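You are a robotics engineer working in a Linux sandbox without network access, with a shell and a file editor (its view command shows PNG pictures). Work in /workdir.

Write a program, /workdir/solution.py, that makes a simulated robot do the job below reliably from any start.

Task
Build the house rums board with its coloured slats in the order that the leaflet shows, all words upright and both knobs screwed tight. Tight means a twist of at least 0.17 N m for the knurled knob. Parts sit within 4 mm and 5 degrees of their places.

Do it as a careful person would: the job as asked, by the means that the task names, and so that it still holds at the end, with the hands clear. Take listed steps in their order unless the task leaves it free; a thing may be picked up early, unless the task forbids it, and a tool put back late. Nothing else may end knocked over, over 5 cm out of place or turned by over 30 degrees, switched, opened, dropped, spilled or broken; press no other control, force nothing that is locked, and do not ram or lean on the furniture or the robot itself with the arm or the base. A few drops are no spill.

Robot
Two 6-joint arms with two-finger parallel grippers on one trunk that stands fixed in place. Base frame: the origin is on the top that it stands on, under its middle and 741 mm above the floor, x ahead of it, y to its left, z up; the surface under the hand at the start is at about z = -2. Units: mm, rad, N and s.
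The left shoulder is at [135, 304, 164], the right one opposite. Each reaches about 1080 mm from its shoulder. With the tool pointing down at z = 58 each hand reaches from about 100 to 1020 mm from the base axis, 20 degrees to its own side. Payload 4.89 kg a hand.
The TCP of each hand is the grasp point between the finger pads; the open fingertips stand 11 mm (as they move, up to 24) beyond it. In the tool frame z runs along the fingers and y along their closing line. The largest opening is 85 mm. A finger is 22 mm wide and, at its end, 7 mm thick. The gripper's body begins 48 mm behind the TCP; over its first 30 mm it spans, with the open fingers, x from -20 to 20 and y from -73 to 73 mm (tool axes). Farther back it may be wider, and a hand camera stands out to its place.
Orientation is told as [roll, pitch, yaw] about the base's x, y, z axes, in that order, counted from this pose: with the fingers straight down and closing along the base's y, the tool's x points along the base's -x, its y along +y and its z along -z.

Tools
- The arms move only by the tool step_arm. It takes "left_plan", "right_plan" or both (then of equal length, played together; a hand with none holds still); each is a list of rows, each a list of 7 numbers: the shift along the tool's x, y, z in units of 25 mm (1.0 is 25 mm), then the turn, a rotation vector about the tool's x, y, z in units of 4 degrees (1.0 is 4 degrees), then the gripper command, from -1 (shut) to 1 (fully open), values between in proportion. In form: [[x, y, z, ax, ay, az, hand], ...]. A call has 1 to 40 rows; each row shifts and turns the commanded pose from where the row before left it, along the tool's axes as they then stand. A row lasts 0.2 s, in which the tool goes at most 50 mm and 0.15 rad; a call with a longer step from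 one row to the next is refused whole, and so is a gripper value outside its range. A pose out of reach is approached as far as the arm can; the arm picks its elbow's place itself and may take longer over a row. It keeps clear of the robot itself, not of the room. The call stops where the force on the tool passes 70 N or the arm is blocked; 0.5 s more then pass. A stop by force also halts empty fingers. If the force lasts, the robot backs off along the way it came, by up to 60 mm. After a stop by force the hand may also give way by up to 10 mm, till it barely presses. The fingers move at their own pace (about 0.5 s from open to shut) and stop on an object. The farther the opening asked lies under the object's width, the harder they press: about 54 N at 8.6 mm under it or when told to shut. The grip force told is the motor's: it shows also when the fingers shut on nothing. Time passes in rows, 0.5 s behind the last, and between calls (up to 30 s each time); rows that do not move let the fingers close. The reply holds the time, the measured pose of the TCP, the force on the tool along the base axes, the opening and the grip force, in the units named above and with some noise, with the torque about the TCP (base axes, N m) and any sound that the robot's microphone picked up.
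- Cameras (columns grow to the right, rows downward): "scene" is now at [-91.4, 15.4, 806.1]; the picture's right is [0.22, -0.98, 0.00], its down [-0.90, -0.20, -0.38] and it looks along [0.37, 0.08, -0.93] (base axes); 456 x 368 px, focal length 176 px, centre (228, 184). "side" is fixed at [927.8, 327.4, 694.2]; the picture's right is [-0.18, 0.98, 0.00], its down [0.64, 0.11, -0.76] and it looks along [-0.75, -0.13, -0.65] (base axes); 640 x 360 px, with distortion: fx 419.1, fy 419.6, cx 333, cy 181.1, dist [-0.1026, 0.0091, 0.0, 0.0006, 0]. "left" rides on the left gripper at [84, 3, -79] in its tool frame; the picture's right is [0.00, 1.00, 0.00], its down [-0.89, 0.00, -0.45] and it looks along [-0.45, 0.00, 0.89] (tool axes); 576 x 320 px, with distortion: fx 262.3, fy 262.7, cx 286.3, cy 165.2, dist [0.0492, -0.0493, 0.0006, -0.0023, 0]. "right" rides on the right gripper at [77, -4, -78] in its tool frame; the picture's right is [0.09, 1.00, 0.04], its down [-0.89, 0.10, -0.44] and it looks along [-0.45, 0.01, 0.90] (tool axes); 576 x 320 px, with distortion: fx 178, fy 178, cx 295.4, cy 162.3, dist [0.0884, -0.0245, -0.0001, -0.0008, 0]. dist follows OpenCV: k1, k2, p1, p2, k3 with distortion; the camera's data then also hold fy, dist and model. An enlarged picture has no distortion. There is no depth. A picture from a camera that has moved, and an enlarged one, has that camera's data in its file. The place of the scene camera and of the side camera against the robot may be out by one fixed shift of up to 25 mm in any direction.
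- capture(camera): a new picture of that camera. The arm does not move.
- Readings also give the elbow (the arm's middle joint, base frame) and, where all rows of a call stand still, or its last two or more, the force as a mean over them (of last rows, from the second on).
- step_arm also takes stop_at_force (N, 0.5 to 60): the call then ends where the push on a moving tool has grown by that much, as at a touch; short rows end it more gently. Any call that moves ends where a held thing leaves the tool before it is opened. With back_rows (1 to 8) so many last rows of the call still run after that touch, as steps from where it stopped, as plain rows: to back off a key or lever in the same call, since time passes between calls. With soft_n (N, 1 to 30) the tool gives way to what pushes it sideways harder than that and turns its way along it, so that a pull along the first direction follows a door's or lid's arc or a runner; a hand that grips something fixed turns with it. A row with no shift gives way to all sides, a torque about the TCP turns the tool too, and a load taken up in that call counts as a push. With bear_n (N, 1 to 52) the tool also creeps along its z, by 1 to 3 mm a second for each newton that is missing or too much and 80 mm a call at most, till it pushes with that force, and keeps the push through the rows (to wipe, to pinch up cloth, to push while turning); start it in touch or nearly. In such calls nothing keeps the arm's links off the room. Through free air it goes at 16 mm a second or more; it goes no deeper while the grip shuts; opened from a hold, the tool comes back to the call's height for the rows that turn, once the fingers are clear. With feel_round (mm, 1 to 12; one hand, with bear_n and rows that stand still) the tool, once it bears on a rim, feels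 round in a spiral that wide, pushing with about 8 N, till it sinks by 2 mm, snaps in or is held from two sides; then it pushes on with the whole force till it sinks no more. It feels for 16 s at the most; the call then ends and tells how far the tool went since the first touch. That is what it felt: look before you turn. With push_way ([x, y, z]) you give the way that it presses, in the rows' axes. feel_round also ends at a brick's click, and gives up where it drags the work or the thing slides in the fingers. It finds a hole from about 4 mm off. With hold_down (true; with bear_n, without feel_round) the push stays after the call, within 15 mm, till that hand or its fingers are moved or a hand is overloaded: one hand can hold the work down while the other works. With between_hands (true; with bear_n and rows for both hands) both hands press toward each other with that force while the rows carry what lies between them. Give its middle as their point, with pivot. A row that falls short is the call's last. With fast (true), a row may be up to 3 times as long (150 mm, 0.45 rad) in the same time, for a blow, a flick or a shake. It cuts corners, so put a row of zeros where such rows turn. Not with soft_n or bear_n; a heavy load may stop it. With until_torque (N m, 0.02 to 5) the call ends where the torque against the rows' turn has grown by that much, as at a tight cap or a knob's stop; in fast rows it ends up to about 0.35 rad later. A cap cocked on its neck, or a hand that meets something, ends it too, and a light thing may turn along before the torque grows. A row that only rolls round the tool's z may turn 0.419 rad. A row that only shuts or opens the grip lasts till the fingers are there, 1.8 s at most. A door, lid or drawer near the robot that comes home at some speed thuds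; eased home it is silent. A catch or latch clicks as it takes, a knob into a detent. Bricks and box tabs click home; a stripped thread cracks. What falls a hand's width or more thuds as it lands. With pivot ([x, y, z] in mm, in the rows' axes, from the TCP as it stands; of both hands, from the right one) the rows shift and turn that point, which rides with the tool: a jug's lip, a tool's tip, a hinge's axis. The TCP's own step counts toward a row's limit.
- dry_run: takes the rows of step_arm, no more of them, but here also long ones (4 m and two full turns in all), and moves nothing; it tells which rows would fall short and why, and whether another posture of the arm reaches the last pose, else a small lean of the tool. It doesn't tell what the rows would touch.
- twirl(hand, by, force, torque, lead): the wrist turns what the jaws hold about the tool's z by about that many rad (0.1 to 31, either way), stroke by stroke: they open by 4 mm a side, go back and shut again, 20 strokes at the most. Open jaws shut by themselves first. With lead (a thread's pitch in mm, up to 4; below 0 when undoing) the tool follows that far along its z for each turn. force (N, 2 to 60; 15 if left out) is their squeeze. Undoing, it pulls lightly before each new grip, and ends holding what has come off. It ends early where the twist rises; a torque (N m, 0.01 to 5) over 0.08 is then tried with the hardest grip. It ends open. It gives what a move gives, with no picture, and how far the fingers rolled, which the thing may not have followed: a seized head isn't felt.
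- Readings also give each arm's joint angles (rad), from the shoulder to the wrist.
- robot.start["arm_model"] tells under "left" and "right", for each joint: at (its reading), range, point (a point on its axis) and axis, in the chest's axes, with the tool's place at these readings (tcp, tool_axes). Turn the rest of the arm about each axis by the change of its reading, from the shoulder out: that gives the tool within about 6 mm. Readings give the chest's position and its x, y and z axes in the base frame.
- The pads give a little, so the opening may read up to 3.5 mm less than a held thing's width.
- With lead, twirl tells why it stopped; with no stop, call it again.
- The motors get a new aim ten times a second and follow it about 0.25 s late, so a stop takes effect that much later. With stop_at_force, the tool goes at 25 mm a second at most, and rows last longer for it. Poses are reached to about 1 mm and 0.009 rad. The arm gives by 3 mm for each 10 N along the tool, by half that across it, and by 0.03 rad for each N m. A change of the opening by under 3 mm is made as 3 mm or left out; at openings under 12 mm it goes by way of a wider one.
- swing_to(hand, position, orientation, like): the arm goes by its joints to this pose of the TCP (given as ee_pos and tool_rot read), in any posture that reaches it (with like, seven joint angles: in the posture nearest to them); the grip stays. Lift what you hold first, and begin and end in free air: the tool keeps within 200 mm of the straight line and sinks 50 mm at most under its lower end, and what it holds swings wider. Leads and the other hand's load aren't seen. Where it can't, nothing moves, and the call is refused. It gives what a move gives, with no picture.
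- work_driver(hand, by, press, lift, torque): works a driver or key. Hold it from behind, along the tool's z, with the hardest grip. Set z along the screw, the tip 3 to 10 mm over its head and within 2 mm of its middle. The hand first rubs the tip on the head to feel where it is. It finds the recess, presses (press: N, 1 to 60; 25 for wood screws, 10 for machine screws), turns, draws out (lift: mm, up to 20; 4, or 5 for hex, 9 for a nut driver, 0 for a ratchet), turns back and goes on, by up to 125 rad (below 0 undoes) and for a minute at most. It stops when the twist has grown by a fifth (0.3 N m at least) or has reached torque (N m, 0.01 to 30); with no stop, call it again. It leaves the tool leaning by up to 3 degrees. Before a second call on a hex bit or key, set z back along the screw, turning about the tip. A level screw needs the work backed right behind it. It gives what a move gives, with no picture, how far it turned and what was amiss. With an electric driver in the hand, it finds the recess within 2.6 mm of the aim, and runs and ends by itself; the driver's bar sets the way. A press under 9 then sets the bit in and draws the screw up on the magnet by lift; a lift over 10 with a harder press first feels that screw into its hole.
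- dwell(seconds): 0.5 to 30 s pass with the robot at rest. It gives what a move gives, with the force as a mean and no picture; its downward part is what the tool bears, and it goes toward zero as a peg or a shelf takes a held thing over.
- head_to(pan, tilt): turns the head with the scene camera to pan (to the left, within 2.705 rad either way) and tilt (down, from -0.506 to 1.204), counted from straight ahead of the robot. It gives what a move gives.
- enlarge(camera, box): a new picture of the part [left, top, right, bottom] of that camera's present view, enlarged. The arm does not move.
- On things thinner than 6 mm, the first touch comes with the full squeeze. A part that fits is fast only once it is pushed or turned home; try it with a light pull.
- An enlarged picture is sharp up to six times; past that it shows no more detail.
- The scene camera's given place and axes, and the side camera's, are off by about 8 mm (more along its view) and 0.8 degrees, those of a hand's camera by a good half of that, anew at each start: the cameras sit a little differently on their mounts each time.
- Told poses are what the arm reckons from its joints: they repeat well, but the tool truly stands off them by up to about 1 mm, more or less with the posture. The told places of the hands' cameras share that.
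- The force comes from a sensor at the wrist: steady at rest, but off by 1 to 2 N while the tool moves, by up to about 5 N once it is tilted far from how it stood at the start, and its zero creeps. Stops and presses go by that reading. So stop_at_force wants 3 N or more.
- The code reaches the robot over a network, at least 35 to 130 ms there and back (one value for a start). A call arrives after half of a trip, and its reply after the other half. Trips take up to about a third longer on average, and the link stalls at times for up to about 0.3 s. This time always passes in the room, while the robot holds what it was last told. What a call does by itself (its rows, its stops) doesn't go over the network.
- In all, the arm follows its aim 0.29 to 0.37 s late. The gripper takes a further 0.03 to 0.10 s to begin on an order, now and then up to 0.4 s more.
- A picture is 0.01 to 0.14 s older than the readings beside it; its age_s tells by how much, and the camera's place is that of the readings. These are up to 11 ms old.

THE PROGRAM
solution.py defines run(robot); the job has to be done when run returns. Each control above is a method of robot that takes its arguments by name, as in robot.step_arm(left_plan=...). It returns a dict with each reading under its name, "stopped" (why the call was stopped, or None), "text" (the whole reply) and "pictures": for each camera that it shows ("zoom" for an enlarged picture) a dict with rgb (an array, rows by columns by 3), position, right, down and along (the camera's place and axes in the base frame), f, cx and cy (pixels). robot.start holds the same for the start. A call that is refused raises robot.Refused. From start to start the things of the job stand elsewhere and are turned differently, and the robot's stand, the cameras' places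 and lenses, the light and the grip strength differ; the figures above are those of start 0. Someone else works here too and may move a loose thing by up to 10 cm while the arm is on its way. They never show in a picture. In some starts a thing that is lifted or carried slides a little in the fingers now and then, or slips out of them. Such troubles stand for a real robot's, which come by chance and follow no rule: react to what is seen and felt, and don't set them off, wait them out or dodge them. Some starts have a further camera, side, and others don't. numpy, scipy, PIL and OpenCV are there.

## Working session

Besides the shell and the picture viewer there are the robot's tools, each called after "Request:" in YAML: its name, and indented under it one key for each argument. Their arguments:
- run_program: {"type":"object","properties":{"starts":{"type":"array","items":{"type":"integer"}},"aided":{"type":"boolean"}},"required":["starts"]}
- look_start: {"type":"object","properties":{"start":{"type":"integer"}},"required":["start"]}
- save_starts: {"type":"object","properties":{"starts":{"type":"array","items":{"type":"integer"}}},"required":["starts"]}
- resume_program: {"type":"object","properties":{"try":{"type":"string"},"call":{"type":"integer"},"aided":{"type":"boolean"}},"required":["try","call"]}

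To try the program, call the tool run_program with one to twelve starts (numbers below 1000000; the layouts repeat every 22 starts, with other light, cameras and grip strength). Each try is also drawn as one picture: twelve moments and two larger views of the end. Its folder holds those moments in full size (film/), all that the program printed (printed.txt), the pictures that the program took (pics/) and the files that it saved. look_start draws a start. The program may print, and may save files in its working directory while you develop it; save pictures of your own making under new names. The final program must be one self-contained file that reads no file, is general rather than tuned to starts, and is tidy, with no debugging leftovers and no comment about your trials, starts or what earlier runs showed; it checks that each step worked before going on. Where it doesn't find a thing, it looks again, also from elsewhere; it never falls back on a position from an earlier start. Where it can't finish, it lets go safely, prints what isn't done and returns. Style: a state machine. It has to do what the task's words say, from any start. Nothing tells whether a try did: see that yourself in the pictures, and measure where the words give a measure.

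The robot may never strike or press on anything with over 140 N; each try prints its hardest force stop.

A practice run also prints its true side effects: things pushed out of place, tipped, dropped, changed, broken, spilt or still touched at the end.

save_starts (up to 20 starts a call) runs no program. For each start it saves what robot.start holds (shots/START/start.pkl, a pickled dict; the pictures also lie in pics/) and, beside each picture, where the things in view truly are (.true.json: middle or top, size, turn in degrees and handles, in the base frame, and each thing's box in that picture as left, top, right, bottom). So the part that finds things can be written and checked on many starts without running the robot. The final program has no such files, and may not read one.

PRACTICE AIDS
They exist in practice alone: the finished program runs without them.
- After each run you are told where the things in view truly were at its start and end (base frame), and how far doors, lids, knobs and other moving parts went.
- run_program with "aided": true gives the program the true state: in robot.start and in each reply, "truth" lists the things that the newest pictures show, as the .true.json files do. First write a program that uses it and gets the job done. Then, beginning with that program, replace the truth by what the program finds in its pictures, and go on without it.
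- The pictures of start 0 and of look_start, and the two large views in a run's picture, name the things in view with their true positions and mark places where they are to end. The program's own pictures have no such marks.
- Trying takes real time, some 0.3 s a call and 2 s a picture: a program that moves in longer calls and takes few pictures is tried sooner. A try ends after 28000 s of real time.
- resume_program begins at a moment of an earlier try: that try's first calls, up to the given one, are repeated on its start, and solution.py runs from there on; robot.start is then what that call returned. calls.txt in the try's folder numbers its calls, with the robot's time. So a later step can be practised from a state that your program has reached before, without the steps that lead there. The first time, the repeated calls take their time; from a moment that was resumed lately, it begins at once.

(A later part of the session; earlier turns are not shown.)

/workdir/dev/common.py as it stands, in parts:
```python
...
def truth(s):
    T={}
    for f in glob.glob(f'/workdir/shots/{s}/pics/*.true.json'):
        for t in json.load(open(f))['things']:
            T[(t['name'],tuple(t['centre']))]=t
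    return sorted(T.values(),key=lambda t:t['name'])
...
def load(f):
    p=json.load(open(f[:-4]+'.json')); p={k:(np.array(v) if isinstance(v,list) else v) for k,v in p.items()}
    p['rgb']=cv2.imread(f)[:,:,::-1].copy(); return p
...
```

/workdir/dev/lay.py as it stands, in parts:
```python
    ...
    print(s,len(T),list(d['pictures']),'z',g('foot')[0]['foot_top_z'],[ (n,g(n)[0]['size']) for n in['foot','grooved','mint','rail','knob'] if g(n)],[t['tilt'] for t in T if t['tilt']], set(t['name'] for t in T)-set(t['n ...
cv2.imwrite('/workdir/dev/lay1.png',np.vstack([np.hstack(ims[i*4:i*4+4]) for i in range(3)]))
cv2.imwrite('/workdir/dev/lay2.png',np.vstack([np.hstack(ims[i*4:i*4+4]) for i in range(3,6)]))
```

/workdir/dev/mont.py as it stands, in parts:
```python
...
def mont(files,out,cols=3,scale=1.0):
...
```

```bash
cd /workdir && cat dev/src/10_geometry.py dev/src/30_camera.py dev/src/60_arm.py
```

```text
"""Builds the house rums board: two posts, five slats in the leaflet's order, the rail, two knobs.

Every part is a small solid model whose edges are matched to the pictures. The head camera gives
the rough places, the hand cameras the exact ones. One arm works at a time while the other stands
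upright, out of the way. The job itself is the state machine in class Job. Units: mm, rad, N.
"""
import itertools

import cv2
import numpy as np
from scipy import ndimage
from scipy.optimize import linear_sum_assignment
from scipy.spatial.transform import Rotation

# ------------------------------------------------------------------------------------ geometry

X, Y, Z = np.eye(3)


def turn(vector):
    return Rotation.from_rotvec(vector).as_matrix()


def turn_vector(matrix):
    return Rotation.from_matrix(matrix).as_rotvec()


def heading(angle):
    return np.array([np.cos(angle), np.sin(angle), 0.0])


def wrap(angle):
    return (angle + np.pi) % (2 * np.pi) - np.pi


def length(vectors):
    return np.linalg.norm(vectors, axis=-1)


def unit(vectors):
    return vectors / np.maximum(length(vectors), 1e-9)[..., None]


def level(vector):
    return vector * [1, 1, 0]


class Pose:
    """A place p and axes R (columns). pose @ other chains poses, pose(points) maps points."""

    def __init__(self, p=(0, 0, 0), R=np.eye(3)):
        self.p, self.R = np.array(p, float), np.array(R, float)

    def __matmul__(self, other):
        return Pose(self(other.p), self.R @ other.R)

    def __call__(self, points):
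        return np.asarray(points, float) @ self.R.T + self.p

    def inverse(self):
        return Pose(-self.R.T @ self.p, self.R.T)

    def shifted(self, vector):
        return Pose(self.p + vector, self.R)

    def turned(self, vector, about):
        rotation = turn(vector)
        return Pose(about + rotation @ (self.p - about), rotation @ self.R)

    def toward(self, other, share):
        return Pose(self.p + share * (other.p - self.p),
                    self.R @ turn(share * turn_vector(self.R.T @ other.R)))

    def angle_to(self, other):
        return length(turn_vector(self.R.T @ other.R))

    @property
    def yaw(self):
        return np.arctan2(self.R[1, 0], self.R[0, 0])


def upright(place, yaw=0.0):
    return Pose(place, turn(yaw * Z))


def fingers_down(place, yaw=0.0):
    return Pose(place, turn(yaw * Z) @ np.diag([-1.0, 1.0, -1.0]))


class Box:
    """A solid block between two corners, given in the axes of a pose."""

    def __init__(self, pose, low, high):
        low, high = np.array(low, float), np.array(high, float)
        self.inward = (pose @ Pose((low + high) / 2)).inverse()
        self.half = abs(high - low) / 2

    def distance(self, points):
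        beyond = abs(self.inward(points)) - self.half
        return length(np.maximum(beyond, 0)) + np.minimum(beyond.max(-1), 0)

    def hides(self, points, eye):
        """Which of the points the block hides from the eye; those on its near faces stay seen."""
        start = self.inward(eye)
        ray = self.inward(points) - start
        ray[abs(ray) < 1e-9] = 1e-9
        a, b = (0.15 - self.half - start) / ray, (self.half - 0.15 - start) / ray
        enter, leave = np.minimum(a, b).max(-1), np.maximum(a, b).min(-1)
        return (enter < leave) & (enter < 1) & (leave > 0)


# ------------------------------------------------------------------------------------ pictures

def sample(image, pixels):
    """The image's values at pixel places of any shape (..., 2); zero outside."""
    pixels = np.asarray(pixels, np.float32) - np.float32(0.5)
    grid = pixels.reshape(pixels.shape[0], -1, 2)
    values = cv2.remap(image, grid, None, cv2.INTER_LINEAR)
    return values.reshape(pixels.shape[:-1] + image.shape[2:])


def shades(rgb, blur):
    """Logarithmic lightness, warmth and greenness: their steps don't depend on the light."""
    red, green, blue = cv2.split(np.log(cv2.GaussianBlur(rgb.astype(np.float32), (0, 0), blur) + 14))
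    return cv2.merge([(red + green + blue) / 3, red - blue, green - (red + blue) / 2])


def camera_pose(data):
    axes = np.column_stack([data["right"], data["down"], data["along"]])
    return Pose(data["position"], Rotation.from_matrix(axes).as_matrix())


class Picture:
    """A picture with its lens and place. error is the camera's own six numbers of misplacement."""

    def __init__(self, data, error, covers=()):
        self.rgb = np.ascontiguousarray(data["rgb"])
        self.size = np.array(self.rgb.shape[1::-1])
        self.told = camera_pose(data)
        self.error = error
        self.covers = list(covers)
        self.focal = np.array([data["f"], data.get("fy", data["f"])])
        self.centre = np.array([data["cx"], data["cy"]])
        self.distortion = data.get("dist")
        self._slopes = None

    @property
    def pose(self):
        return self.told @ Pose(self.error[:3], turn(self.error[3:]))

    def project(self, points):
        local = self.pose.inverse()(points)
        flat = local[..., :2] / np.maximum(local[..., 2:], 1.0)
        if self.distortion is not None:
            k1, k2, p1, p2, k3 = self.distortion
            widest = 1.1 * length(self.size / 2 / self.focal)
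            x, y = np.moveaxis(flat / np.maximum(length(flat) / widest, 1)[..., None], -1, 0)
            r = x * x + y * y
            flat = flat * (1 + r * (k1 + r * (k2 + r * k3)))[..., None] + np.stack(
                [2 * p1 * x * y + p2 * (r + 2 * x * x), p1 * (r + 2 * y * y) + 2 * p2 * x * y], -1)
        return self.centre + self.focal * flat

    def rays(self, pixels):
        """Viewing directions of pixels, for a picture without distortion."""
        flat = (np.asarray(pixels, float) - self.centre) / self.focal
        return np.concatenate([flat, np.ones_like(flat[..., :1])], -1) @ self.pose.R.T

    def pixels_per_mm(self, points):
        return self.focal[0] / np.maximum(self.pose.inverse()(points)[..., 2], 1.0)

    def shows(self, points, solids=(), margin=4):
        pixels = self.project(points)
        seen = ((pixels > margin) & (pixels < self.size - margin)).all(-1)
        for solid in itertools.chain(self.covers, solids):
            seen &= ~solid.hides(points, self.pose.p)
        return seen

    @property
    def slopes(self):
        """Gradients of the shades along the columns and the rows."""
        if self._slopes is None:
            image = shades(self.rgb, 0.9)
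            image[..., 1:] = 1.6 * cv2.GaussianBlur(image[..., 1:], (0, 0), 0.9)
            self._slopes = [cv2.Sobel(image, -1, *axis, scale=1 / 8) for axis in ((1, 0), (0, 1))]
        return self._slopes

    def colours(self, points):
        return sample(self.rgb.astype(np.float32), self.project(points))


class Camera:
    """The head's camera, or that of an arm."""

    def __init__(self, robot, name, arm=None):
        self.robot, self.name, self.arm = robot, name, arm
        self.error = np.zeros(6)
        self.data = robot.capture(camera=name)["pictures"][name]
        self.mount = arm.pose.inverse() @ camera_pose(self.data) if arm else None

    def _picture(self, data):
        return Picture(data, self.error, self.arm.hand_solids() if self.arm else ())

    def capture(self):
        self.data = self.robot.capture(camera=self.name)["pictures"][self.name]
        return self._picture(self.data)

    def _frame(self, points, margin, most):
        """The corners of the part of the present view that holds the points."""
        view = Picture(self.data, self.error)
        if self.arm:
            view.told = self.arm.pose @ self.mount
        pixels = np.clip(view.project(points), 0, view.size)
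        border = margin * view.pixels_per_mm(points).mean()
        low, high = pixels.min(0) - border, pixels.max(0) + border
        half = view.size / 2 * np.clip(((high - low) / view.size).max(), 1 / most, 1)
        middle = np.clip((low + high) / 2, half, view.size - half)
        return middle - half, middle + half

    def _enlarge(self, low, high):
        box = [float(value) for value in (*low, *high)]
        return self.robot.enlarge(camera=self.name, box=box)["pictures"]["zoom"]

    def close_up(self, points, margin=10.0):
        """A picture enlarged so that it just holds the points, with a margin in mm."""
        low, high = self._frame(points, margin, 6)
        if high[0] - low[0] > 0.85 * self.data["rgb"].shape[1]:
            return self.capture()
        return self._picture(self._enlarge(low, high))

    def mosaic(self, points):
        """One large picture of the points, joined from four enlarged ones."""
        whole = self.capture()
        low, high = self._frame(points, 0, 3)
        zoom = 1.9 * whole.size[0] / (high - low)[0]
        size = tuple(int(value) for value in zoom * (high - low))
        data = dict(self.data, f=zoom * whole.focal[0])
        data["cx"], data["cy"] = zoom * (whole.centre - low)

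        def laid_out(source, image):
            k = data["f"] / source["f"]
            shift = [data[c] - 0.5 - k * (source[c] - 0.5) for c in ("cx", "cy")]
            matrix = np.array([[k, 0, shift[0]], [0, k, shift[1]]])
            return cv2.warpAffine(image.astype(np.float32), matrix, size, borderMode=cv2.BORDER_REPLICATE)

        backdrop = laid_out(self.data, whole.rgb)
        total, weights = 1e-3 * backdrop, 1e-3
        for corner in itertools.product((0, 0.47), repeat=2):
            start = low + corner * (high - low)
            tile = self._enlarge(start, start + 0.53 * (high - low))
            inner = np.pad(np.ones(np.array(tile["rgb"].shape[:2]) - 4), 2)
            weight = laid_out(tile, np.minimum(ndimage.distance_transform_edt(inner), 30))[..., None]
            image = laid_out(tile, tile["rgb"])
            light, own = (cv2.blur((part + 5) * (weight > 0), (81, 81)) + 1e-3 for part in (backdrop, image))
            total, weights = total + weight * image * light / own, weights + weight
        return self._picture(dict(data, rgb=np.clip(total / weights, 0, 255).astype(np.uint8)))


# ---------------------------------------------------------------------------------------- arms

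UPPER_ARM, FOREARM, WRIST, SIDE_OFFSET, TOOL_LENGTH = 425.0, 392.0, 100.0, 134.0, 242.0
FINGERTIP = 22.5        # how far the nearly shut fingers stand beyond the TCP
FULL_OPENING = 85.0
TWIST_LIMIT = 2.95      # of the last joint


class Setback(Exception):
    """A step did not work as planned."""


class Arm:
    """One arm. Its polar coordinates are azimuth, radius, height and the last joint's twist."""

    def __init__(self, robot, side):
        self.robot, self.side = robot, side
        self.sign = 1 if side == "right" else -1
        self.reply = robot.start
        self.base = np.add(robot.start["arm_model"][side]["point"][0], robot.start["chest position"])
        self.aim = self.pose
        self.opening = FULL_OPENING
        self.parked = False
        self.camera = Camera(robot, side, self)

    def reading(self, name):
        return np.array(self.reply[f"{self.side}_{name}"], float)

    @property
    def pose(self):
        rotation = Rotation.from_euler("xyz", self.reading("tool_rot")).as_matrix()
        return Pose(self.reading("ee_pos"), rotation @ fingers_down(Z).R)

    @property
    def width(self):
        return float(self.reading("width"))

    # The arm's shape.

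    def polar(self, pose):
        """The polar coordinates of the upright tool that has the same wrist point and twist."""
        wrist = pose(-TOOL_LENGTH * Z)
        x, y, _ = wrist - self.base
        radius = np.sqrt(max(x * x + y * y - SIDE_OFFSET ** 2, 1.0))
        azimuth = np.arctan2(y, x) - self.sign * np.arctan2(SIDE_OFFSET, radius)
        yaw = np.arctan2(-pose.R[1, 0] - pose.R[0, 1], pose.R[1, 1] - pose.R[0, 0])
        return np.array([wrap(azimuth), radius, wrist[2] - TOOL_LENGTH, wrap(yaw - azimuth)])

    def from_polar(self, polar):
        azimuth, radius, height, twist = polar
        frame = upright(level(self.base), azimuth)
        return fingers_down(frame([radius, self.sign * SIDE_OFFSET, height]), azimuth + twist)

    def ceiling(self, radius):
        """The highest place of the TCP at this radius."""
        stretch = UPPER_ARM + FOREARM - 12
        return self.base[2] - TOOL_LENGTH + np.sqrt(max(stretch ** 2 - (radius - WRIST) ** 2, 0))

    def spans(self, pose):
        _, radius, height, twist = self.polar(pose)
        return radius > 130 and height < self.ceiling(radius) and abs(twist) < TWIST_LIMIT

    def balls(self, pose, opening):
        """Centres and radii of balls that fill the gripper behind its pads, and the arm."""
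        hand = [(0, side * (opening / 2 + 18), -32, 19) for side in (-1, 1)]
        hand += [(0, y, -68, 21) for y in (-48, -20, 20, 48)]
        hand += [(0, 0, z, 41) for z in (-135, -170, -205, -242)]
        hand += [(-44, y, z, 16) for y in (-6, 6) for z in (-99, -120)]
        hand += [(80, 0, -104, 22), (52, 0, -118, 12)]
        hand = np.array(hand, float)
        azimuth, radius, height, _ = self.polar(pose)
        wrist = np.array([radius - WRIST, 0, height + TOOL_LENGTH - self.base[2]])
        span = min(length(wrist), UPPER_ARM + FOREARM - 1)
        bend = (UPPER_ARM ** 2 + span ** 2 - FOREARM ** 2) / (2 * UPPER_ARM * span)
        rise = np.arctan2(wrist[2], wrist[0]) + np.arccos(np.clip(bend, -1, 1))
        elbow = UPPER_ARM * np.array([np.cos(rise), 0, np.sin(rise)])
        side = self.sign * SIDE_OFFSET * Y
        links = [(side, elbow + side, 62), (elbow, wrist, 45), (wrist - 0.1 * side, wrist + side, 43),
                 (wrist + side - 15 * X, wrist + side + WRIST * X, 43)]
        frame = upright(self.base, azimuth)
        centres = [pose(hand[:, :3])] + [frame(np.linspace(a, b, 9)) for a, b, _ in links]
        return np.vstack(centres), np.concatenate([hand[:, 3]] + [np.full(9, r) for _, _, r in links])

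    def hand_solids(self):
        """Blocks around what the hand's own camera sees of the gripper."""
        half = self.width / 2
        tip = FINGERTIP + 1.5 - 11 * (self.width / FULL_OPENING) ** 2
        solids = [Box(self.pose, (-22, -45, -110), (22, 45, -48))]
        for side in (-1, 1):
            solids += [Box(self.pose, (-13, side * (half - 1.5), tip - 45), (13, side * (half + 16), tip)),
                       Box(self.pose, (-20, side * (half - 1.5), -90), (20, side * (half + 42), tip - 36)),
                       Box(self.pose, (-21, side * half / 2, -90), (21, side * 76, tip - 52))]
        return solids

    # Moves.

    def _rows(self, poses):
        rows, last = [], self.aim
        for pose in poses:
            step = last.inverse() @ pose
            row = [*step.p / 25, *np.degrees(turn_vector(step.R)) / 4, 2 * self.opening / FULL_OPENING - 1]
            rows.append([float(value) for value in row])
            last = pose
        return rows

    @staticmethod
    def line(start, goal, step=45.0, angle=0.14):
        count = int(max(length(goal.p - start.p) / step, start.angle_to(goal) / angle)) + 1
        return [start.toward(goal, (i + 1) / count) for i in range(count)]

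    def arc(self, start, goal, coarse=1.0):
        """Poses along a straight line in polar coordinates, kept under the ceiling."""
        azimuth, radius, height, twist = abs(goal - start)
        way = length([azimuth * (max(start[1], goal[1]) + 50), radius, height])
        count = int(max(way / 42, abs((goal - start)[[0, 3]].sum()) / 0.135, azimuth / 0.12, twist / 0.2)
                    / coarse) + 1
        steps = np.linspace(start, goal, count + 1)[1:]
        return [self.from_polar([a, r, min(z, self.ceiling(r)), t]) for a, r, z, t in steps]

    def route(self, start, goal, height, coarse=1.0):
        """Up to the height, round to above the goal, and down to it."""
        a, b = self.polar(start), self.polar(goal)
        over = [pose.shifted(Z * max(0, min(height, self.ceiling(polar[1])) - polar[2]))
                for pose, polar in ((start, a), (goal, b))]
        stations = [np.array([*polar[:2], max(polar[2], height), polar[3]]) for polar in (a, b)]
        for end, other in ((a, b), (b, a)):
            if end[2] > 600:    # upright, the arm turns on the spot
                stations.insert(1, np.array([other[0], end[1], end[2], (a[3] + b[3]) / 2]))
        swing = [pose for pair in itertools.pairwise(stations) for pose in self.arc(*pair, coarse)]
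        return [over[0], *swing, over[1], goal]

    def can_follow(self, poses):
        text = self.robot.dry_run(**{f"{self.side}_plan": self._rows(poses)})["text"]
        return "short" not in text

    def _step(self, rows, **options):
        self.reply = self.robot.step_arm(**{f"{self.side}_plan": rows}, **options)
        return self.reply["stopped"]

    def follow(self, corners, step=45.0, **options):
        """Moves through the poses. Returns why the move stopped early, or None."""
        self.parked = False
        poses = [self.aim]
        for corner in corners:
            if length(corner.p - poses[-1].p) > 0.05 or corner.angle_to(poses[-1]) > 1e-3:
                poses += self.line(poses[-1], corner, step)
        for first in range(1, len(poses), 40):
            part = poses[first:first + 40]
            stopped = self._step(self._rows(part), **options)
            if stopped or length(self.pose.p - part[-1].p) > 5 or self.pose.angle_to(part[-1]) > 0.05:
                steady = self.aim.angle_to(part[-1]) < 0.02 and self.aim.angle_to(self.pose) < 0.02
                self.aim = Pose(self.pose.p, self.aim.R if steady else self.pose.R)
                return stopped or "out of reach"
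            self.aim = part[-1].toward(self.pose, 0.3)
        return None

    def move(self, *corners, **options):
        stopped = self.follow(corners, **options)
        if stopped:
            raise Setback(f"the {self.side} arm: {stopped}")

    def travel(self, goal, height):
        self.move(*self.route(self.aim, goal, height))

    def feel(self, goal, force, step=5.0):
        """Moves slowly toward the goal. Returns whether it touched something on the way."""
        stopped = self.follow([goal], step, stop_at_force=force)
        if stopped and "force" not in stopped:
            raise Setback(f"the {self.side} arm: {stopped}")
        return bool(stopped)

    def grip(self, opening):
        self.opening = opening
        self._step(self._rows([self.aim]))
        return self.width

    def press(self, rows=3, **options):
        """Stands still but for what the options make the tool do."""
        stopped = self._step(self._rows([self.aim] * rows), **options)
        self.aim = Pose(self.pose.p, self.aim.R)
        return stopped

    def park(self, height):
        if not self.parked:
            self.travel(self.from_polar([1.9 * self.sign, 190, 660, 0]), height)
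            self.parked = True
```

```bash
cd /workdir && cat dev/h_collect.py dev/common.py dev/mont.py; ls runs | tail -50; ls dev/data
```

```text
def run(robot):
    import pickle
    D={}
    def keep(k,p): D[k]=dict(rgb=p.rgb,position=p.told.p,right=p.told.R[:,0],down=p.told.R[:,1],along=p.told.R[:,2],f=p.focal[0],fy=p.focal[1],cx=p.centre[0],cy=p.centre[1],dist=p.distortion,covers=[(b.inward.p,b.inward.R,b.half) for b in p.covers])
    L,R=Arm(robot,'left'),Arm(robot,'right')
    for a in(L,R): a.park(420)
    T=robot.head_to(pan=0,tilt=1.15)['truth']; T=list({(t['name'],tuple(t['centre'])):t for t in T+robot.start['truth']}.values()); D['truth']=T
    th=lambda n:[t for t in T if n in t['name']]
    H=Camera(robot,'scene'); keep('wide',H.capture())
    keep('mosaic',H.mosaic(np.array([[-60,-330,0],[-60,330,0],[150,600,0],[150,-500,0],[650,600,0],[550,-400,230.]])))
    t=th('leaflet')[0]; P=upright(t['centre'],np.radians(t['yaw'])); keep('leaflet',H.close_up(P(np.array([[1,1,1],[-1,1,1],[1,-1,-1],[-1,-1,-1]])*t['size']/2),15))
    F=th('foot')[0]; fc=level(np.array(F['centre'])); tz=F['foot_top_z'][0]
    try:
      for a in(R,L):
        az=a.polar(fingers_down(fc))[0]
        for i,(tw,z) in enumerate([(-2.36,300),(-2.36,165),(-.79,165),(.79,165),(2.36,165),(.79,300)]):
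            g=fingers_down(fc+Z*z,az+tw)
            if i==0: a.travel(g,330)
            else: a.move(g)
            P=upright(F['centre'],np.radians(F['yaw'])); keep(f'cal{a.side}{i}',a.camera.close_up(P(np.array([[1,1,1],[-1,1,1],[1,-1,1],[-1,-1,1]])*F['size']/2),8))
            if i==0: keep(f'foot{a.side}',a.camera.capture())
            if i==4:
                a.opening=0; a.move(g.shifted(-Z*85)); a.feel(g.shifted(-Z*125),4,2.5); D['touch'+a.side]=(a.pose.p[2],a.reading('force')); a.move(g); a.opening=85
        for n,hz,w in((('grooved',182+80,45),('knob',95,45)) if a is R else (('hibiscus',115,24),('rail',125,45))):
            for k,t in enumerate(th(n)):
                c=level(np.array(t['centre']))+Z*(tz+hz); a.opening=w
                for y in np.random.permutation([0,180]):
                    g=fingers_down(c,np.radians(t['yaw']+y))
                    cs,rs=a.balls(g,w)
                    cl=min((Box(upright(p['centre']),(-15,-15,-115),(15,15,115)).distance(cs)-rs).min() for p in th('grooved'))
                    if cl>8 and a.spans(g) and a.can_follow(a.route(a.aim,g,330,3)):
                        a.travel(g,330); keep(f'{n}{k}w',a.camera.capture())
                        P=upright(t['centre'],np.radians(t['yaw']))
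                        if a is R: keep(f'{n}{k}z',a.camera.close_up(P(np.array(list(itertools.product((-.5,.5),repeat=3)))*t['size']),12))
                        break
        a.park(330)
    finally:
        pickle.dump(D,open('data.pkl','wb'))
import json,pickle,glob,numpy as np
def truth(s):
    T={}
    for f in glob.glob(f'/workdir/shots/{s}/pics/*.true.json'):
        for t in json.load(open(f))['things']:
            T[(t['name'],tuple(t['centre']))]=t
    return sorted(T.values(),key=lambda t:t['name'])
def start(s): return pickle.load(open(f'/workdir/shots/{s}/start.pkl','rb'))
import cv2
def load(f):
    p=json.load(open(f[:-4]+'.json')); p={k:(np.array(v) if isinstance(v,list) else v) for k,v in p.items()}
    p['rgb']=cv2.imread(f)[:,:,::-1].copy(); return p
def proj(p,X):
    d=np.asarray(X,float)-p['position']; z=d@p['along']; x=d@p['right']/z; y=d@p['down']/z
    if 'dist' in p:
        k1,k2,p1,p2,k3=p['dist']; r=x*x+y*y; g=1+k1*r+k2*r*r+k3*r**3
        x,y=x*g+2*p1*x*y+p2*(r+2*x*x),y*g+p1*(r+2*y*y)+2*p2*x*y
    return np.stack([p['cx']+p['f']*x,p['cy']+p.get('fy',p['f'])*y],-1)
def plane(p,o,u,v,ur,vr,k=4,grid=10,gamma=1):
    a,b=np.meshgrid(np.arange(ur[0],ur[1],1/k),np.arange(vr[0],vr[1],1/k))
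    X=np.array(o)+a[...,None]*np.array(u)+b[...,None]*np.array(v)
    m=proj(p,X).astype(np.float32)-.5
    im=cv2.remap(p['rgb'][:,:,::-1].copy(),m[...,0],m[...,1],cv2.INTER_CUBIC)
    im=(255*(im/255)**gamma).astype(np.uint8)
    if grid:
        ov=im.copy()
        for x in range(int(np.ceil(ur[0]/grid))*grid,ur[1],grid):
            c=int((x-ur[0])*k); cv2.line(ov,(c,0),(c,9999),(255,255,0)); cv2.putText(ov,str(x),(c+1,10),0,.35,(0,255,0)); cv2.putText(im,str(x),(c+1,10),0,.35,(0,255,0))
        for x in range(int(np.ceil(vr[0]/grid))*grid,vr[1],grid):
            c=int((x-vr[0])*k); cv2.line(ov,(0,c),(9999,c),(255,255,0)); cv2.putText(ov,str(x),(1,c-1),0,.35,(0,255,0)); cv2.putText(im,str(x),(1,c-1),0,.35,(0,255,0))
        im=cv2.addWeighted(im,.75,ov,.25,0)
    return im
import sys,cv2,numpy as np
def mont(files,out,cols=3,scale=1.0):
    ims=[cv2.imread(f) if isinstance(f,str) else f for f in files]
    ims=[cv2.resize(i,None,fx=scale,fy=scale,interpolation=cv2.INTER_CUBIC if scale>1 else cv2.INTER_AREA) for i in ims]
    h=max(i.shape[0] for i in ims); w=max(i.shape[1] for i in ims)
    rows=(len(ims)+cols-1)//cols
    M=np.zeros((rows*h,min(cols,len(ims))*w,3),np.uint8)
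    for k,i in enumerate(ims):
        if i.ndim==2: i=cv2.cvtColor(i,cv2.COLOR_GRAY2BGR)
        M[k//cols*h:k//cols*h+i.shape[0],k%cols*w:k%cols*w+i.shape[1]]=i
        if isinstance(files[k],str): cv2.putText(M,'/'.join(files[k].split('/')[-3:]).replace('/pics',''),(k%cols*w+3,k//cols*h+12),0,.4,(0,255,0),1)
    cv2.imwrite(out,M)
if __name__=='__main__':
    mont(sys.argv[4:],sys.argv[1],int(sys.argv[2]),float(sys.argv[3]))
002_start1
004_start1
005_start2
006_start2
007_start2
008_start2
009_start2
010_start1
011_start1
012_start1
013_start0
013_start1
013_start10
013_start11
013_start2
013_start3
013_start4
013_start5
013_start6
013_start7
013_start8
013_start9
014_start12
014_start13
014_start14
014_start15
014_start16
014_start17
014_start18
014_start19
014_start20
014_start21
0.pkl
1.pkl
10.pkl
11.pkl
12.pkl
13.pkl
14.pkl
15.pkl
16.pkl
17.pkl
18.pkl
19.pkl
2.pkl
20.pkl
21.pkl
3.pkl
4.pkl
5.pkl
6.pkl
7.pkl
8.pkl
9.pkl
```

```bash
cd /workdir && cat > dev/show.py <<'E'
import sys,pickle,cv2,numpy as np
sys.path.insert(0,'/workdir/dev')
from mont import mont
# show.py out cols scale start:key ...
ims=[]
for a in sys.argv[4:]:
    s,k=a.split(':'); D=pickle.load(open(f'/workdir/dev/data/{s}.pkl','rb'))
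    if k in D:
        im=D[k]['rgb'][:,:,::-1].copy(); cv2.putText(im,a,(3,12),0,.45,(0,255,0)); ims.append(im)
mont(ims,sys.argv[1],int(sys.argv[2]),float(sys.argv[3]))
E
python3 dev/show.py dev/m.png 2 1 2:mosaic 5:mosaic; python3 -c "
import pickle
D=pickle.load(open('dev/data/2.pkl','rb'))
print(D.keys())
for t in D['truth']: print(t)
print(D['touchleft'],D['touchright'])
"
```

```text
dict_keys(['truth', 'wide', 'mosaic', 'leaflet', 'calright0', 'footright', 'calright1', 'calright2', 'calright3', 'calright4', 'touchright', 'calright5', 'grooved0w', 'grooved0z', 'grooved1w', 'grooved1z', 'knob0w', 'knob0z', 'knob1w', 'knob1z', 'calleft0', 'footleft', 'calleft1', 'calleft2', 'calleft3', 'calleft4', 'touchleft', 'calleft5', 'hibiscus0w', 'rail0w'])
{'name': 'board foot', 'centre': [364.0, 14.0, 13.0], 'size': [245.0, 94.0, 41.0], 'yaw': -79.0, 'tilt': 0, 'foot_top_z': [-7.0, 34.0]}
{'name': 'grooved post', 'centre': [399.0, -293.0, 111.0], 'size': [23.0, 22.0, 221.0], 'yaw': 104.0, 'tilt': 0, 'foot_top_z': [0.0, 221.0]}
{'name': 'grooved post', 'centre': [468.0, -276.0, 111.0], 'size': [23.0, 22.0, 221.0], 'yaw': 102.0, 'tilt': 0, 'foot_top_z': [0.0, 221.0]}
{'name': 'mint slat', 'centre': [374.0, 248.0, 14.0], 'size': [157.0, 7.0, 29.0], 'yaw': 84.0, 'tilt': 0, 'foot_top_z': [-1.0, 29.0]}
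{'name': 'hibiscus slat', 'centre': [246.0, 261.0, 14.0], 'size': [157.0, 7.0, 29.0], 'yaw': 84.0, 'tilt': 0, 'foot_top_z': [-1.0, 29.0]}
{'name': 'coconut slat', 'centre': [289.0, 257.0, 14.0], 'size': [157.0, 7.0, 29.0], 'yaw': 84.0, 'tilt': 0, 'foot_top_z': [-1.0, 29.0]}
{'name': 'banana slat', 'centre': [332.0, 253.0, 14.0], 'size': [157.0, 7.0, 29.0], 'yaw': -96.0, 'tilt': 0, 'foot_top_z': [-1.0, 29.0]}
{'name': 'coffee slat', 'centre': [203.0, 265.0, 14.0], 'size': [157.0, 7.0, 29.0], 'yaw': -96.0, 'tilt': 0, 'foot_top_z': [-1.0, 29.0]}
{'name': 'title rail', 'centre': [170.0, -246.0, 7.0], 'size': [207.0, 25.0, 29.0], 'yaw': -89.0, 'tilt': 0, 'foot_top_z': [-7.0, 22.0]}
{'name': 'knurled knob', 'centre': [529.0, 48.0, 2.0], 'size': [24.0, 24.0, 19.0], 'yaw': -67.0, 'tilt': 0, 'foot_top_z': [-7.0, 11.0]}
{'name': 'knurled knob', 'centre': [539.0, -55.0, 2.0], 'size': [24.0, 24.0, 19.0], 'yaw': 23.0, 'tilt': 0, 'foot_top_z': [-7.0, 11.0]}
{'name': 'leaflet', 'centre': [704.0, 57.0, 115.0], 'size': [389.0, 178.0, 246.0], 'yaw': -91.0, 'tilt': 0, 'foot_top_z': [-7.0, 238.0]}
{'name': 'post block', 'centre': [433.0, -285.0, 10.0], 'size': [70.0, 137.0, 35.0], 'yaw': -76.0, 'tilt': 0, 'foot_top_z': [-7.0, 28.0]}
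{'name': 'slat block', 'centre': [289.0, 257.0, 0.0], 'size': [176.0, 211.0, 16.0], 'yaw': -96.0, 'tilt': 0, 'foot_top_z': [-7.0, 8.0]}
(np.float64(57.5), array([ 0.2, -0.2,  1.1])) (np.float64(58.0), array([ 0.8, -0.3,  1. ]))
```

View /workdir/dev/m.png

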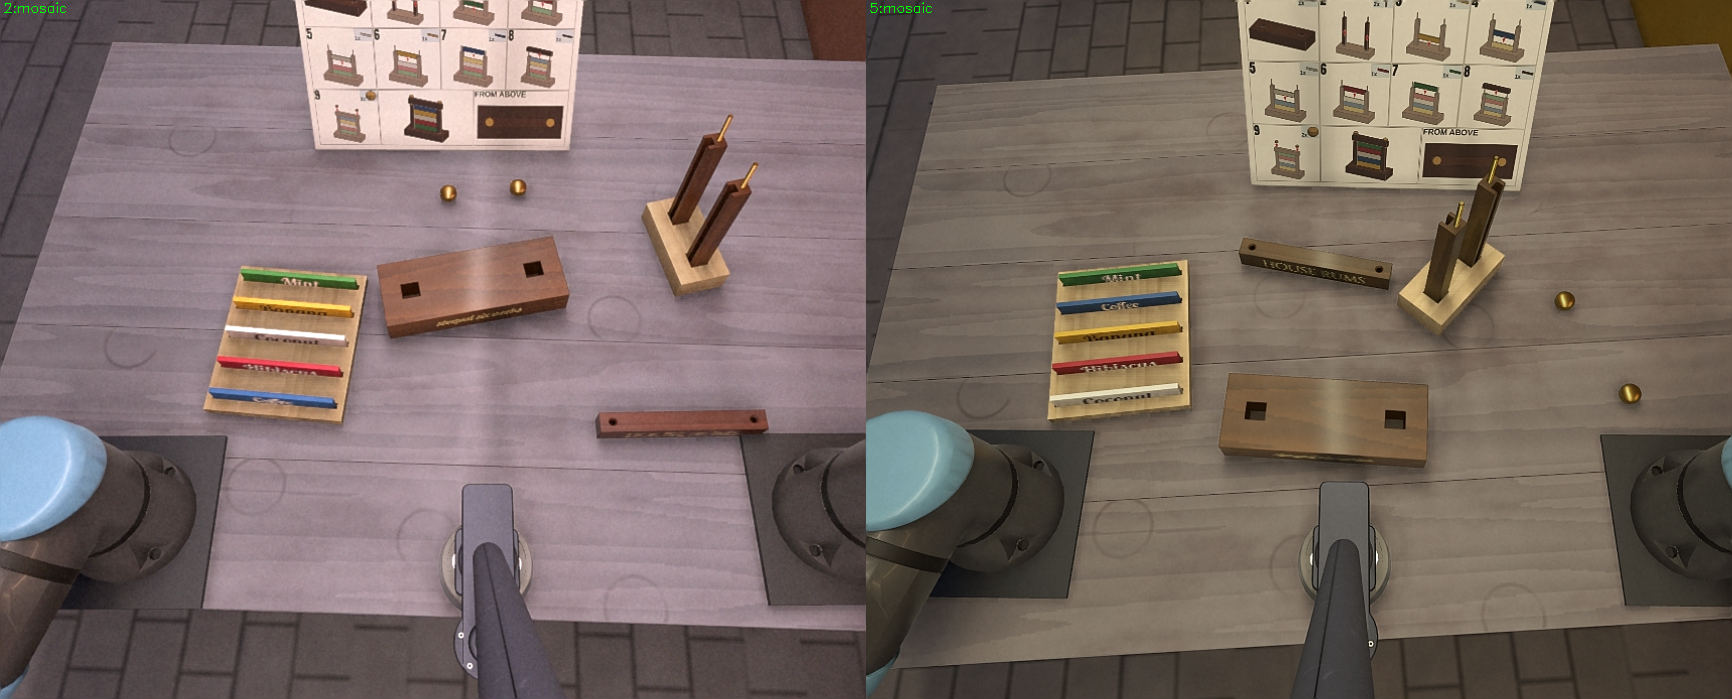

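```bash
cd /workdir && python3 dev/show.py dev/m.png 5 0.45 $(for s in 0 1 3 4 6 7 8 9 10 11 12 13 14 15 16 17 18 19 20 21; do echo $s:mosaic; done); python3 dev/show.py dev/m2.png 4 0.8 2:calright0 2:calright1 2:calright2 2:calleft3 2:grooved0w 2:grooved0z 2:knob0w 2:knob0z 2:hibiscus0w 2:rail0w 5:grooved1w 5:grooved1z 5:knob1z 5:hibiscus0w 5:rail0w 5:calleft1
```

```text
(no output)
```

View /workdir/dev/m.png

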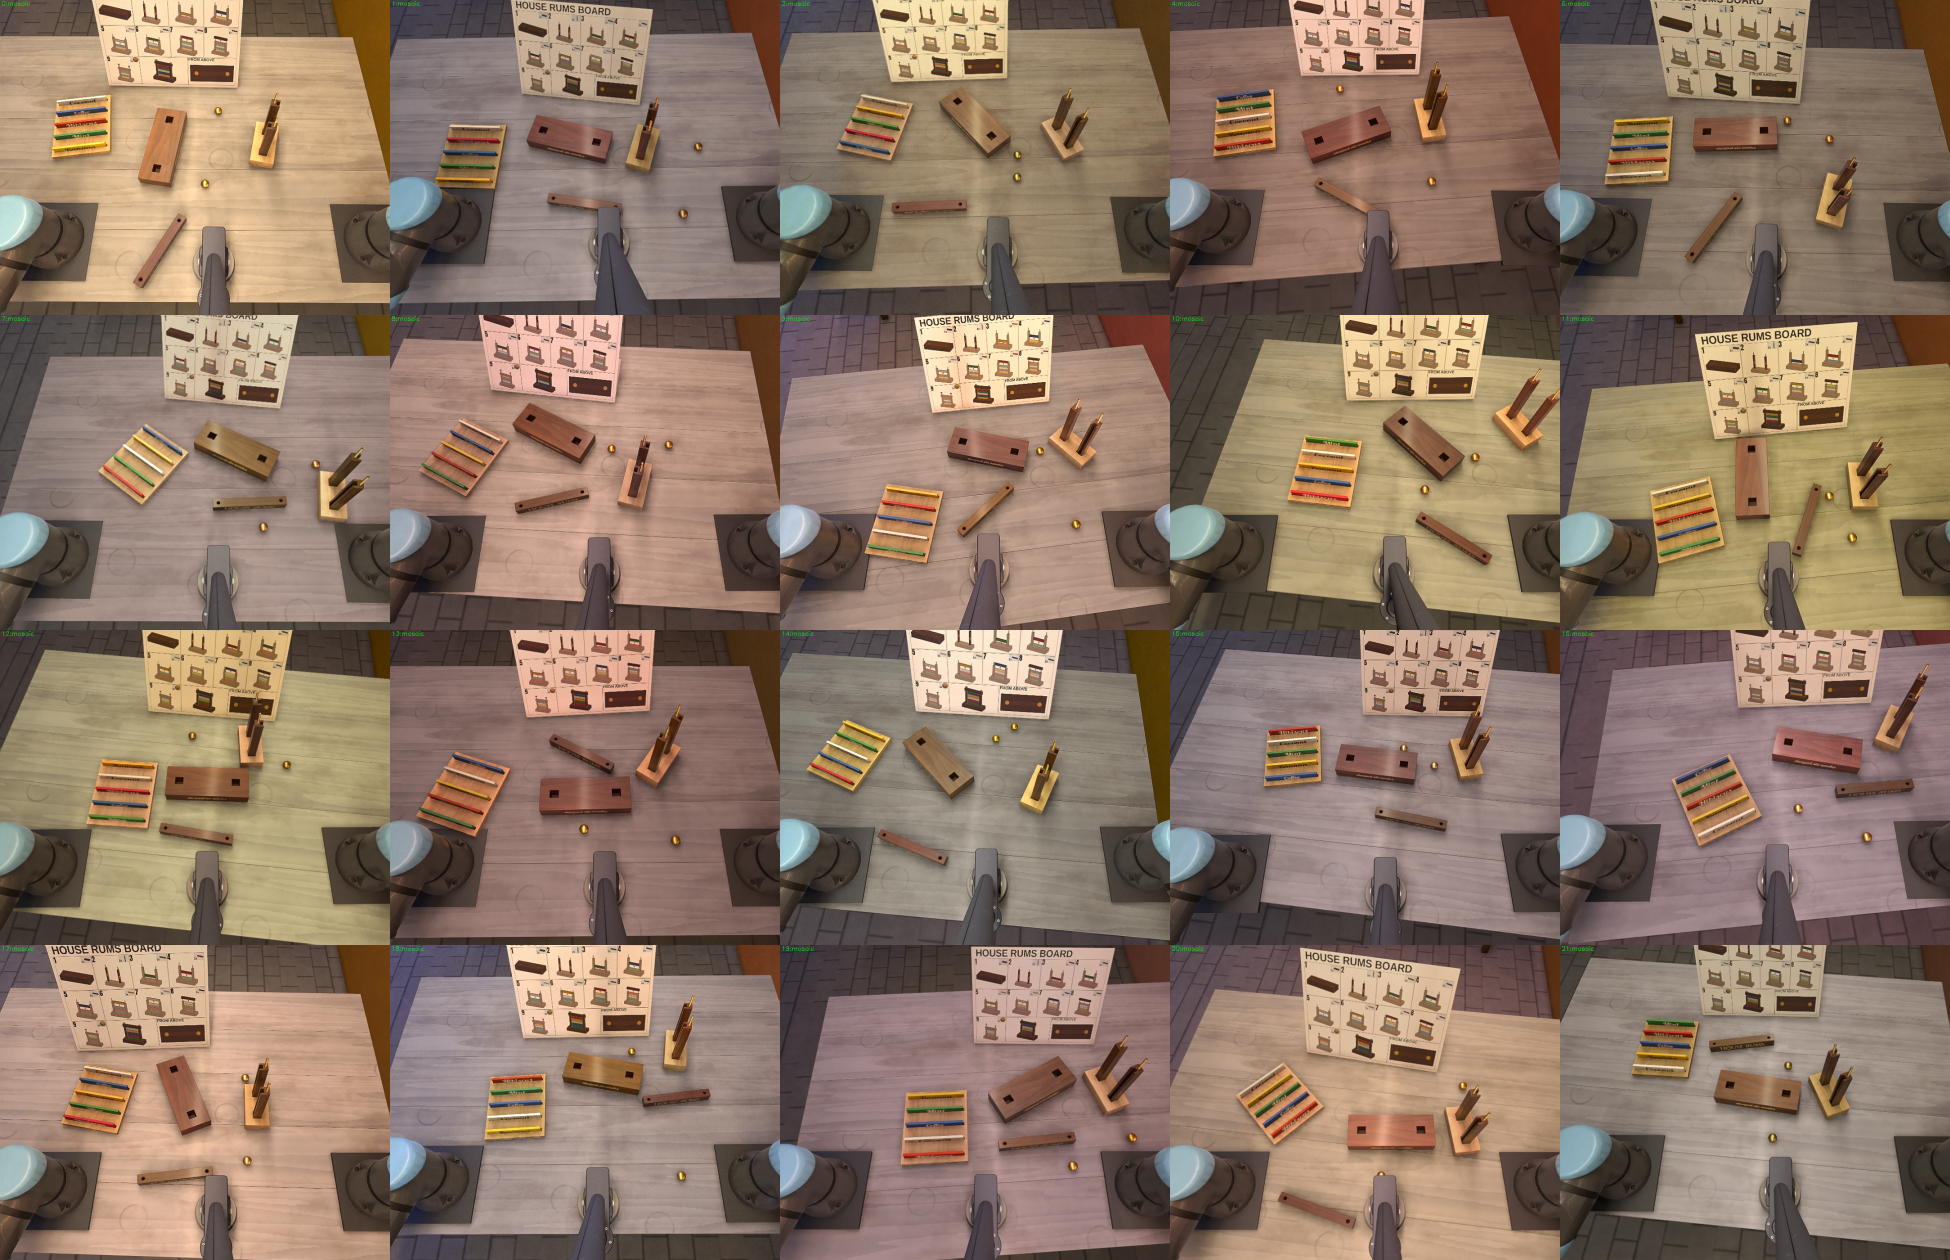

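View /workdir/dev/m2.png

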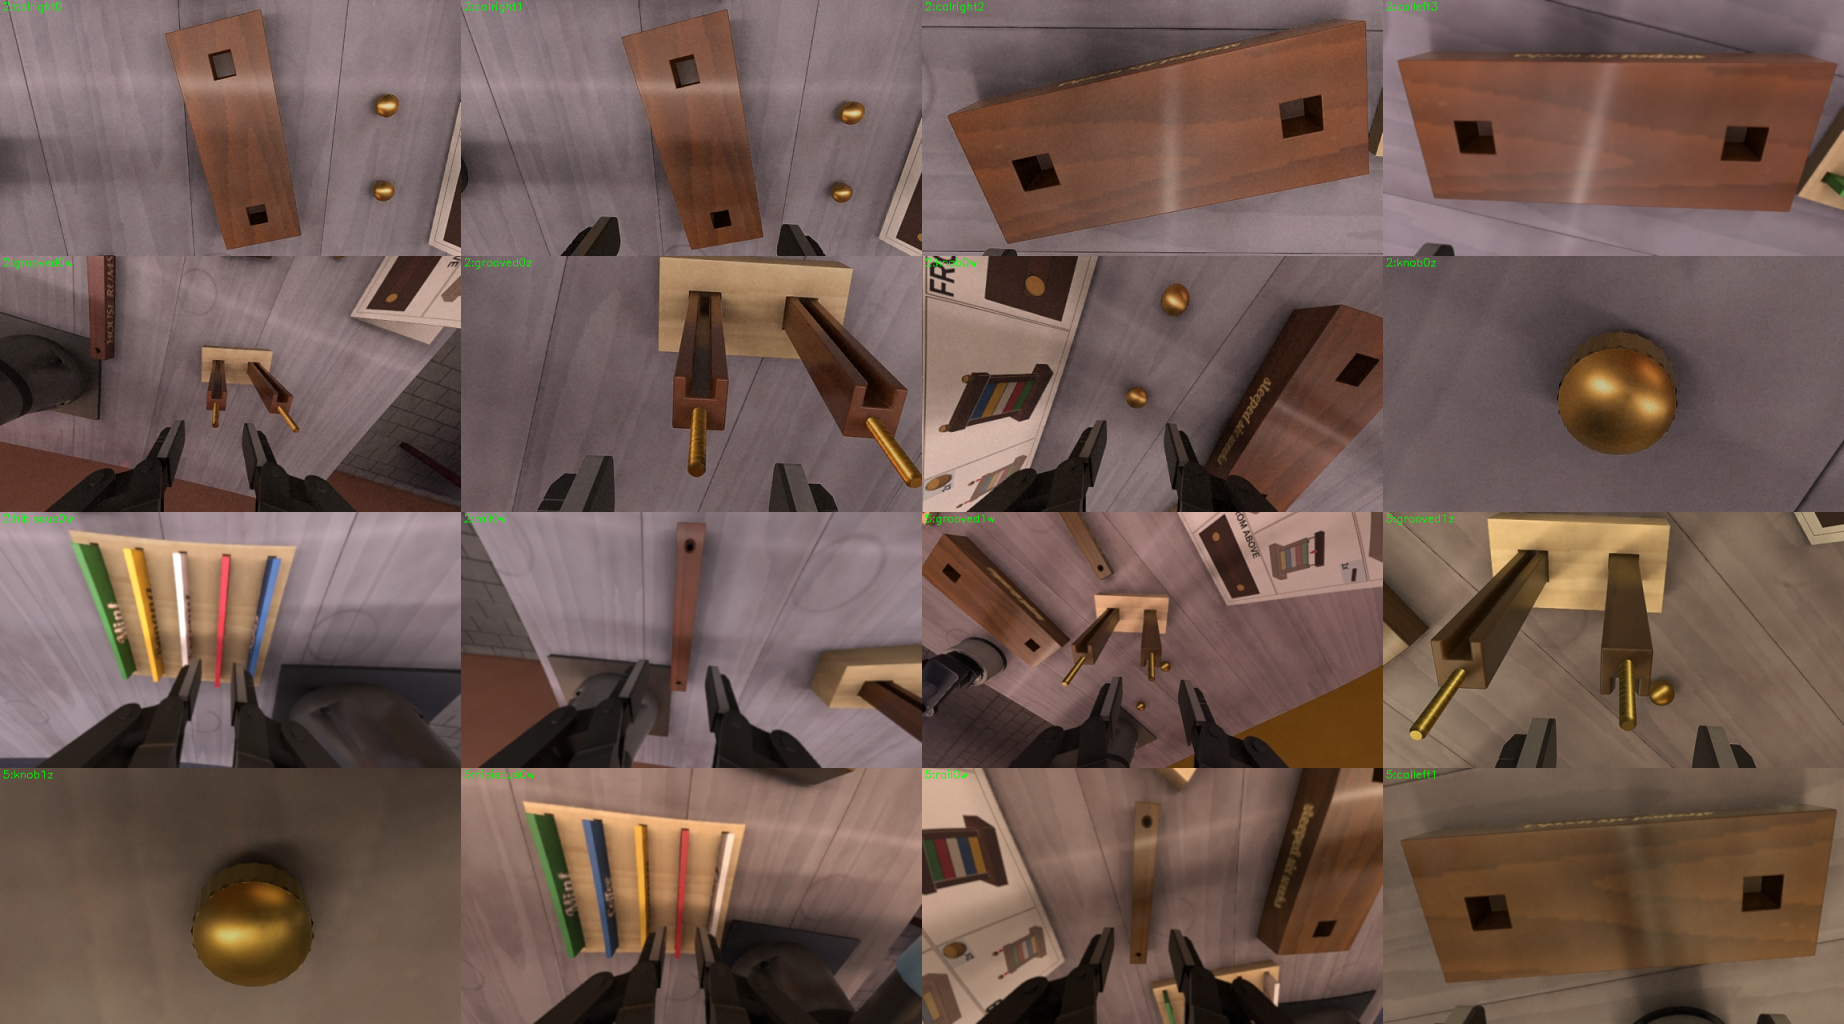

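```bash
cd /workdir && python3 -c "
import sys; sys.path.insert(0,'dev')
from common import *
for s in range(40):
    T=truth(s); g=lambda n:[t for t in T if n in t['name']]
    l=g('leaflet')[0]; f=g('foot')[0]
    print(s,l['centre'],l['size'],l['yaw'],l['tilt'],'|',f['size'],f['foot_top_z'][0],g('slat block')[0]['size'],g('post block')[0]['size'] if g('post block') else '')
"; python3 dev/show.py dev/m.png 4 1 0:leaflet 1:leaflet 2:leaflet 7:leaflet 12:leaflet 15:leaflet 16:wide 20:wide
```

```text
0 [658.0, 135.0, 133.0] [428.0, 196.0, 271.0] -91.0 0 | [236.0, 91.0, 40.0] -2.0 [170.0, 204.0, 15.0] [68.0, 132.0, 34.0]Traceback (most recent call last):
  File "<string>", line 7, in <module>
    print(s,l['centre'],l['size'],l['yaw'],l['tilt'],'|',f['size'],f['foot_top_z'][0],g('slat block')[0]['size'],g('post block')[0]['size'] if g('post block') else '')
                                                                                      ~~~~~~~~~~~~~~~^^^
IndexError: list index out of range
```

View /workdir/dev/m.png

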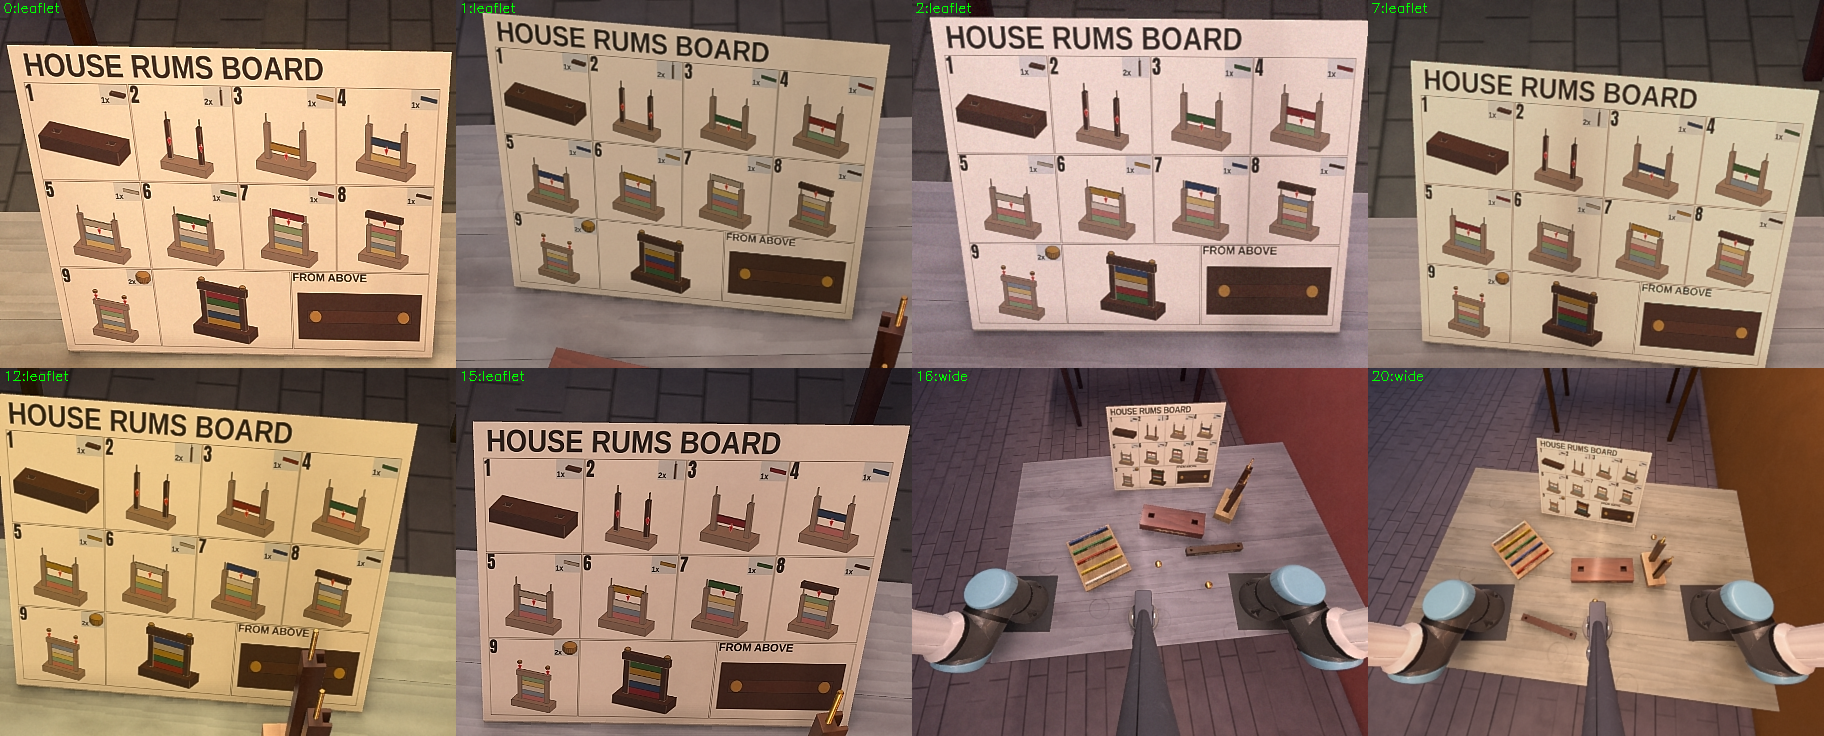

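```bash
cd /workdir && python3 -c "
import pickle
for s in range(22):
    T=pickle.load(open(f'dev/data/{s}.pkl','rb'))['truth']; g=lambda n:[t for t in T if n in t['name']]
    l=g('leaflet')[0]; f=g('foot')[0]
    print(s,l['centre'],l['size'],l['yaw'],'|',f['size'],f['foot_top_z'][0],g('slat block')[0]['size'],g('post block')[0]['size'],g('rail')[0]['size'],g('mint')[0]['size'],g('groov')[0]['size'][2])
" | sed 's/\.0//g'
```

```text
0 [658, 135, 133] [428, 196, 271] -91 | [236, 91, 40] -2 [170, 204, 15] [68, 132, 34] [200, 25, 28] [151, 7, 28] 213Traceback (most recent call last):
  File "<string>", line 6, in <module>
    print(s,l['centre'],l['size'],l['yaw'],'|',f['size'],f['foot_top_z'][0],g('slat block')[0]['size'],g('post block')[0]['size'],g('rail')[0]['size'],g('mint')[0]['size'],g('groov')[0]['size'][2])
                                                                            ~~~~~~~~~~~~~~~^^^
IndexError: list index out of range
```

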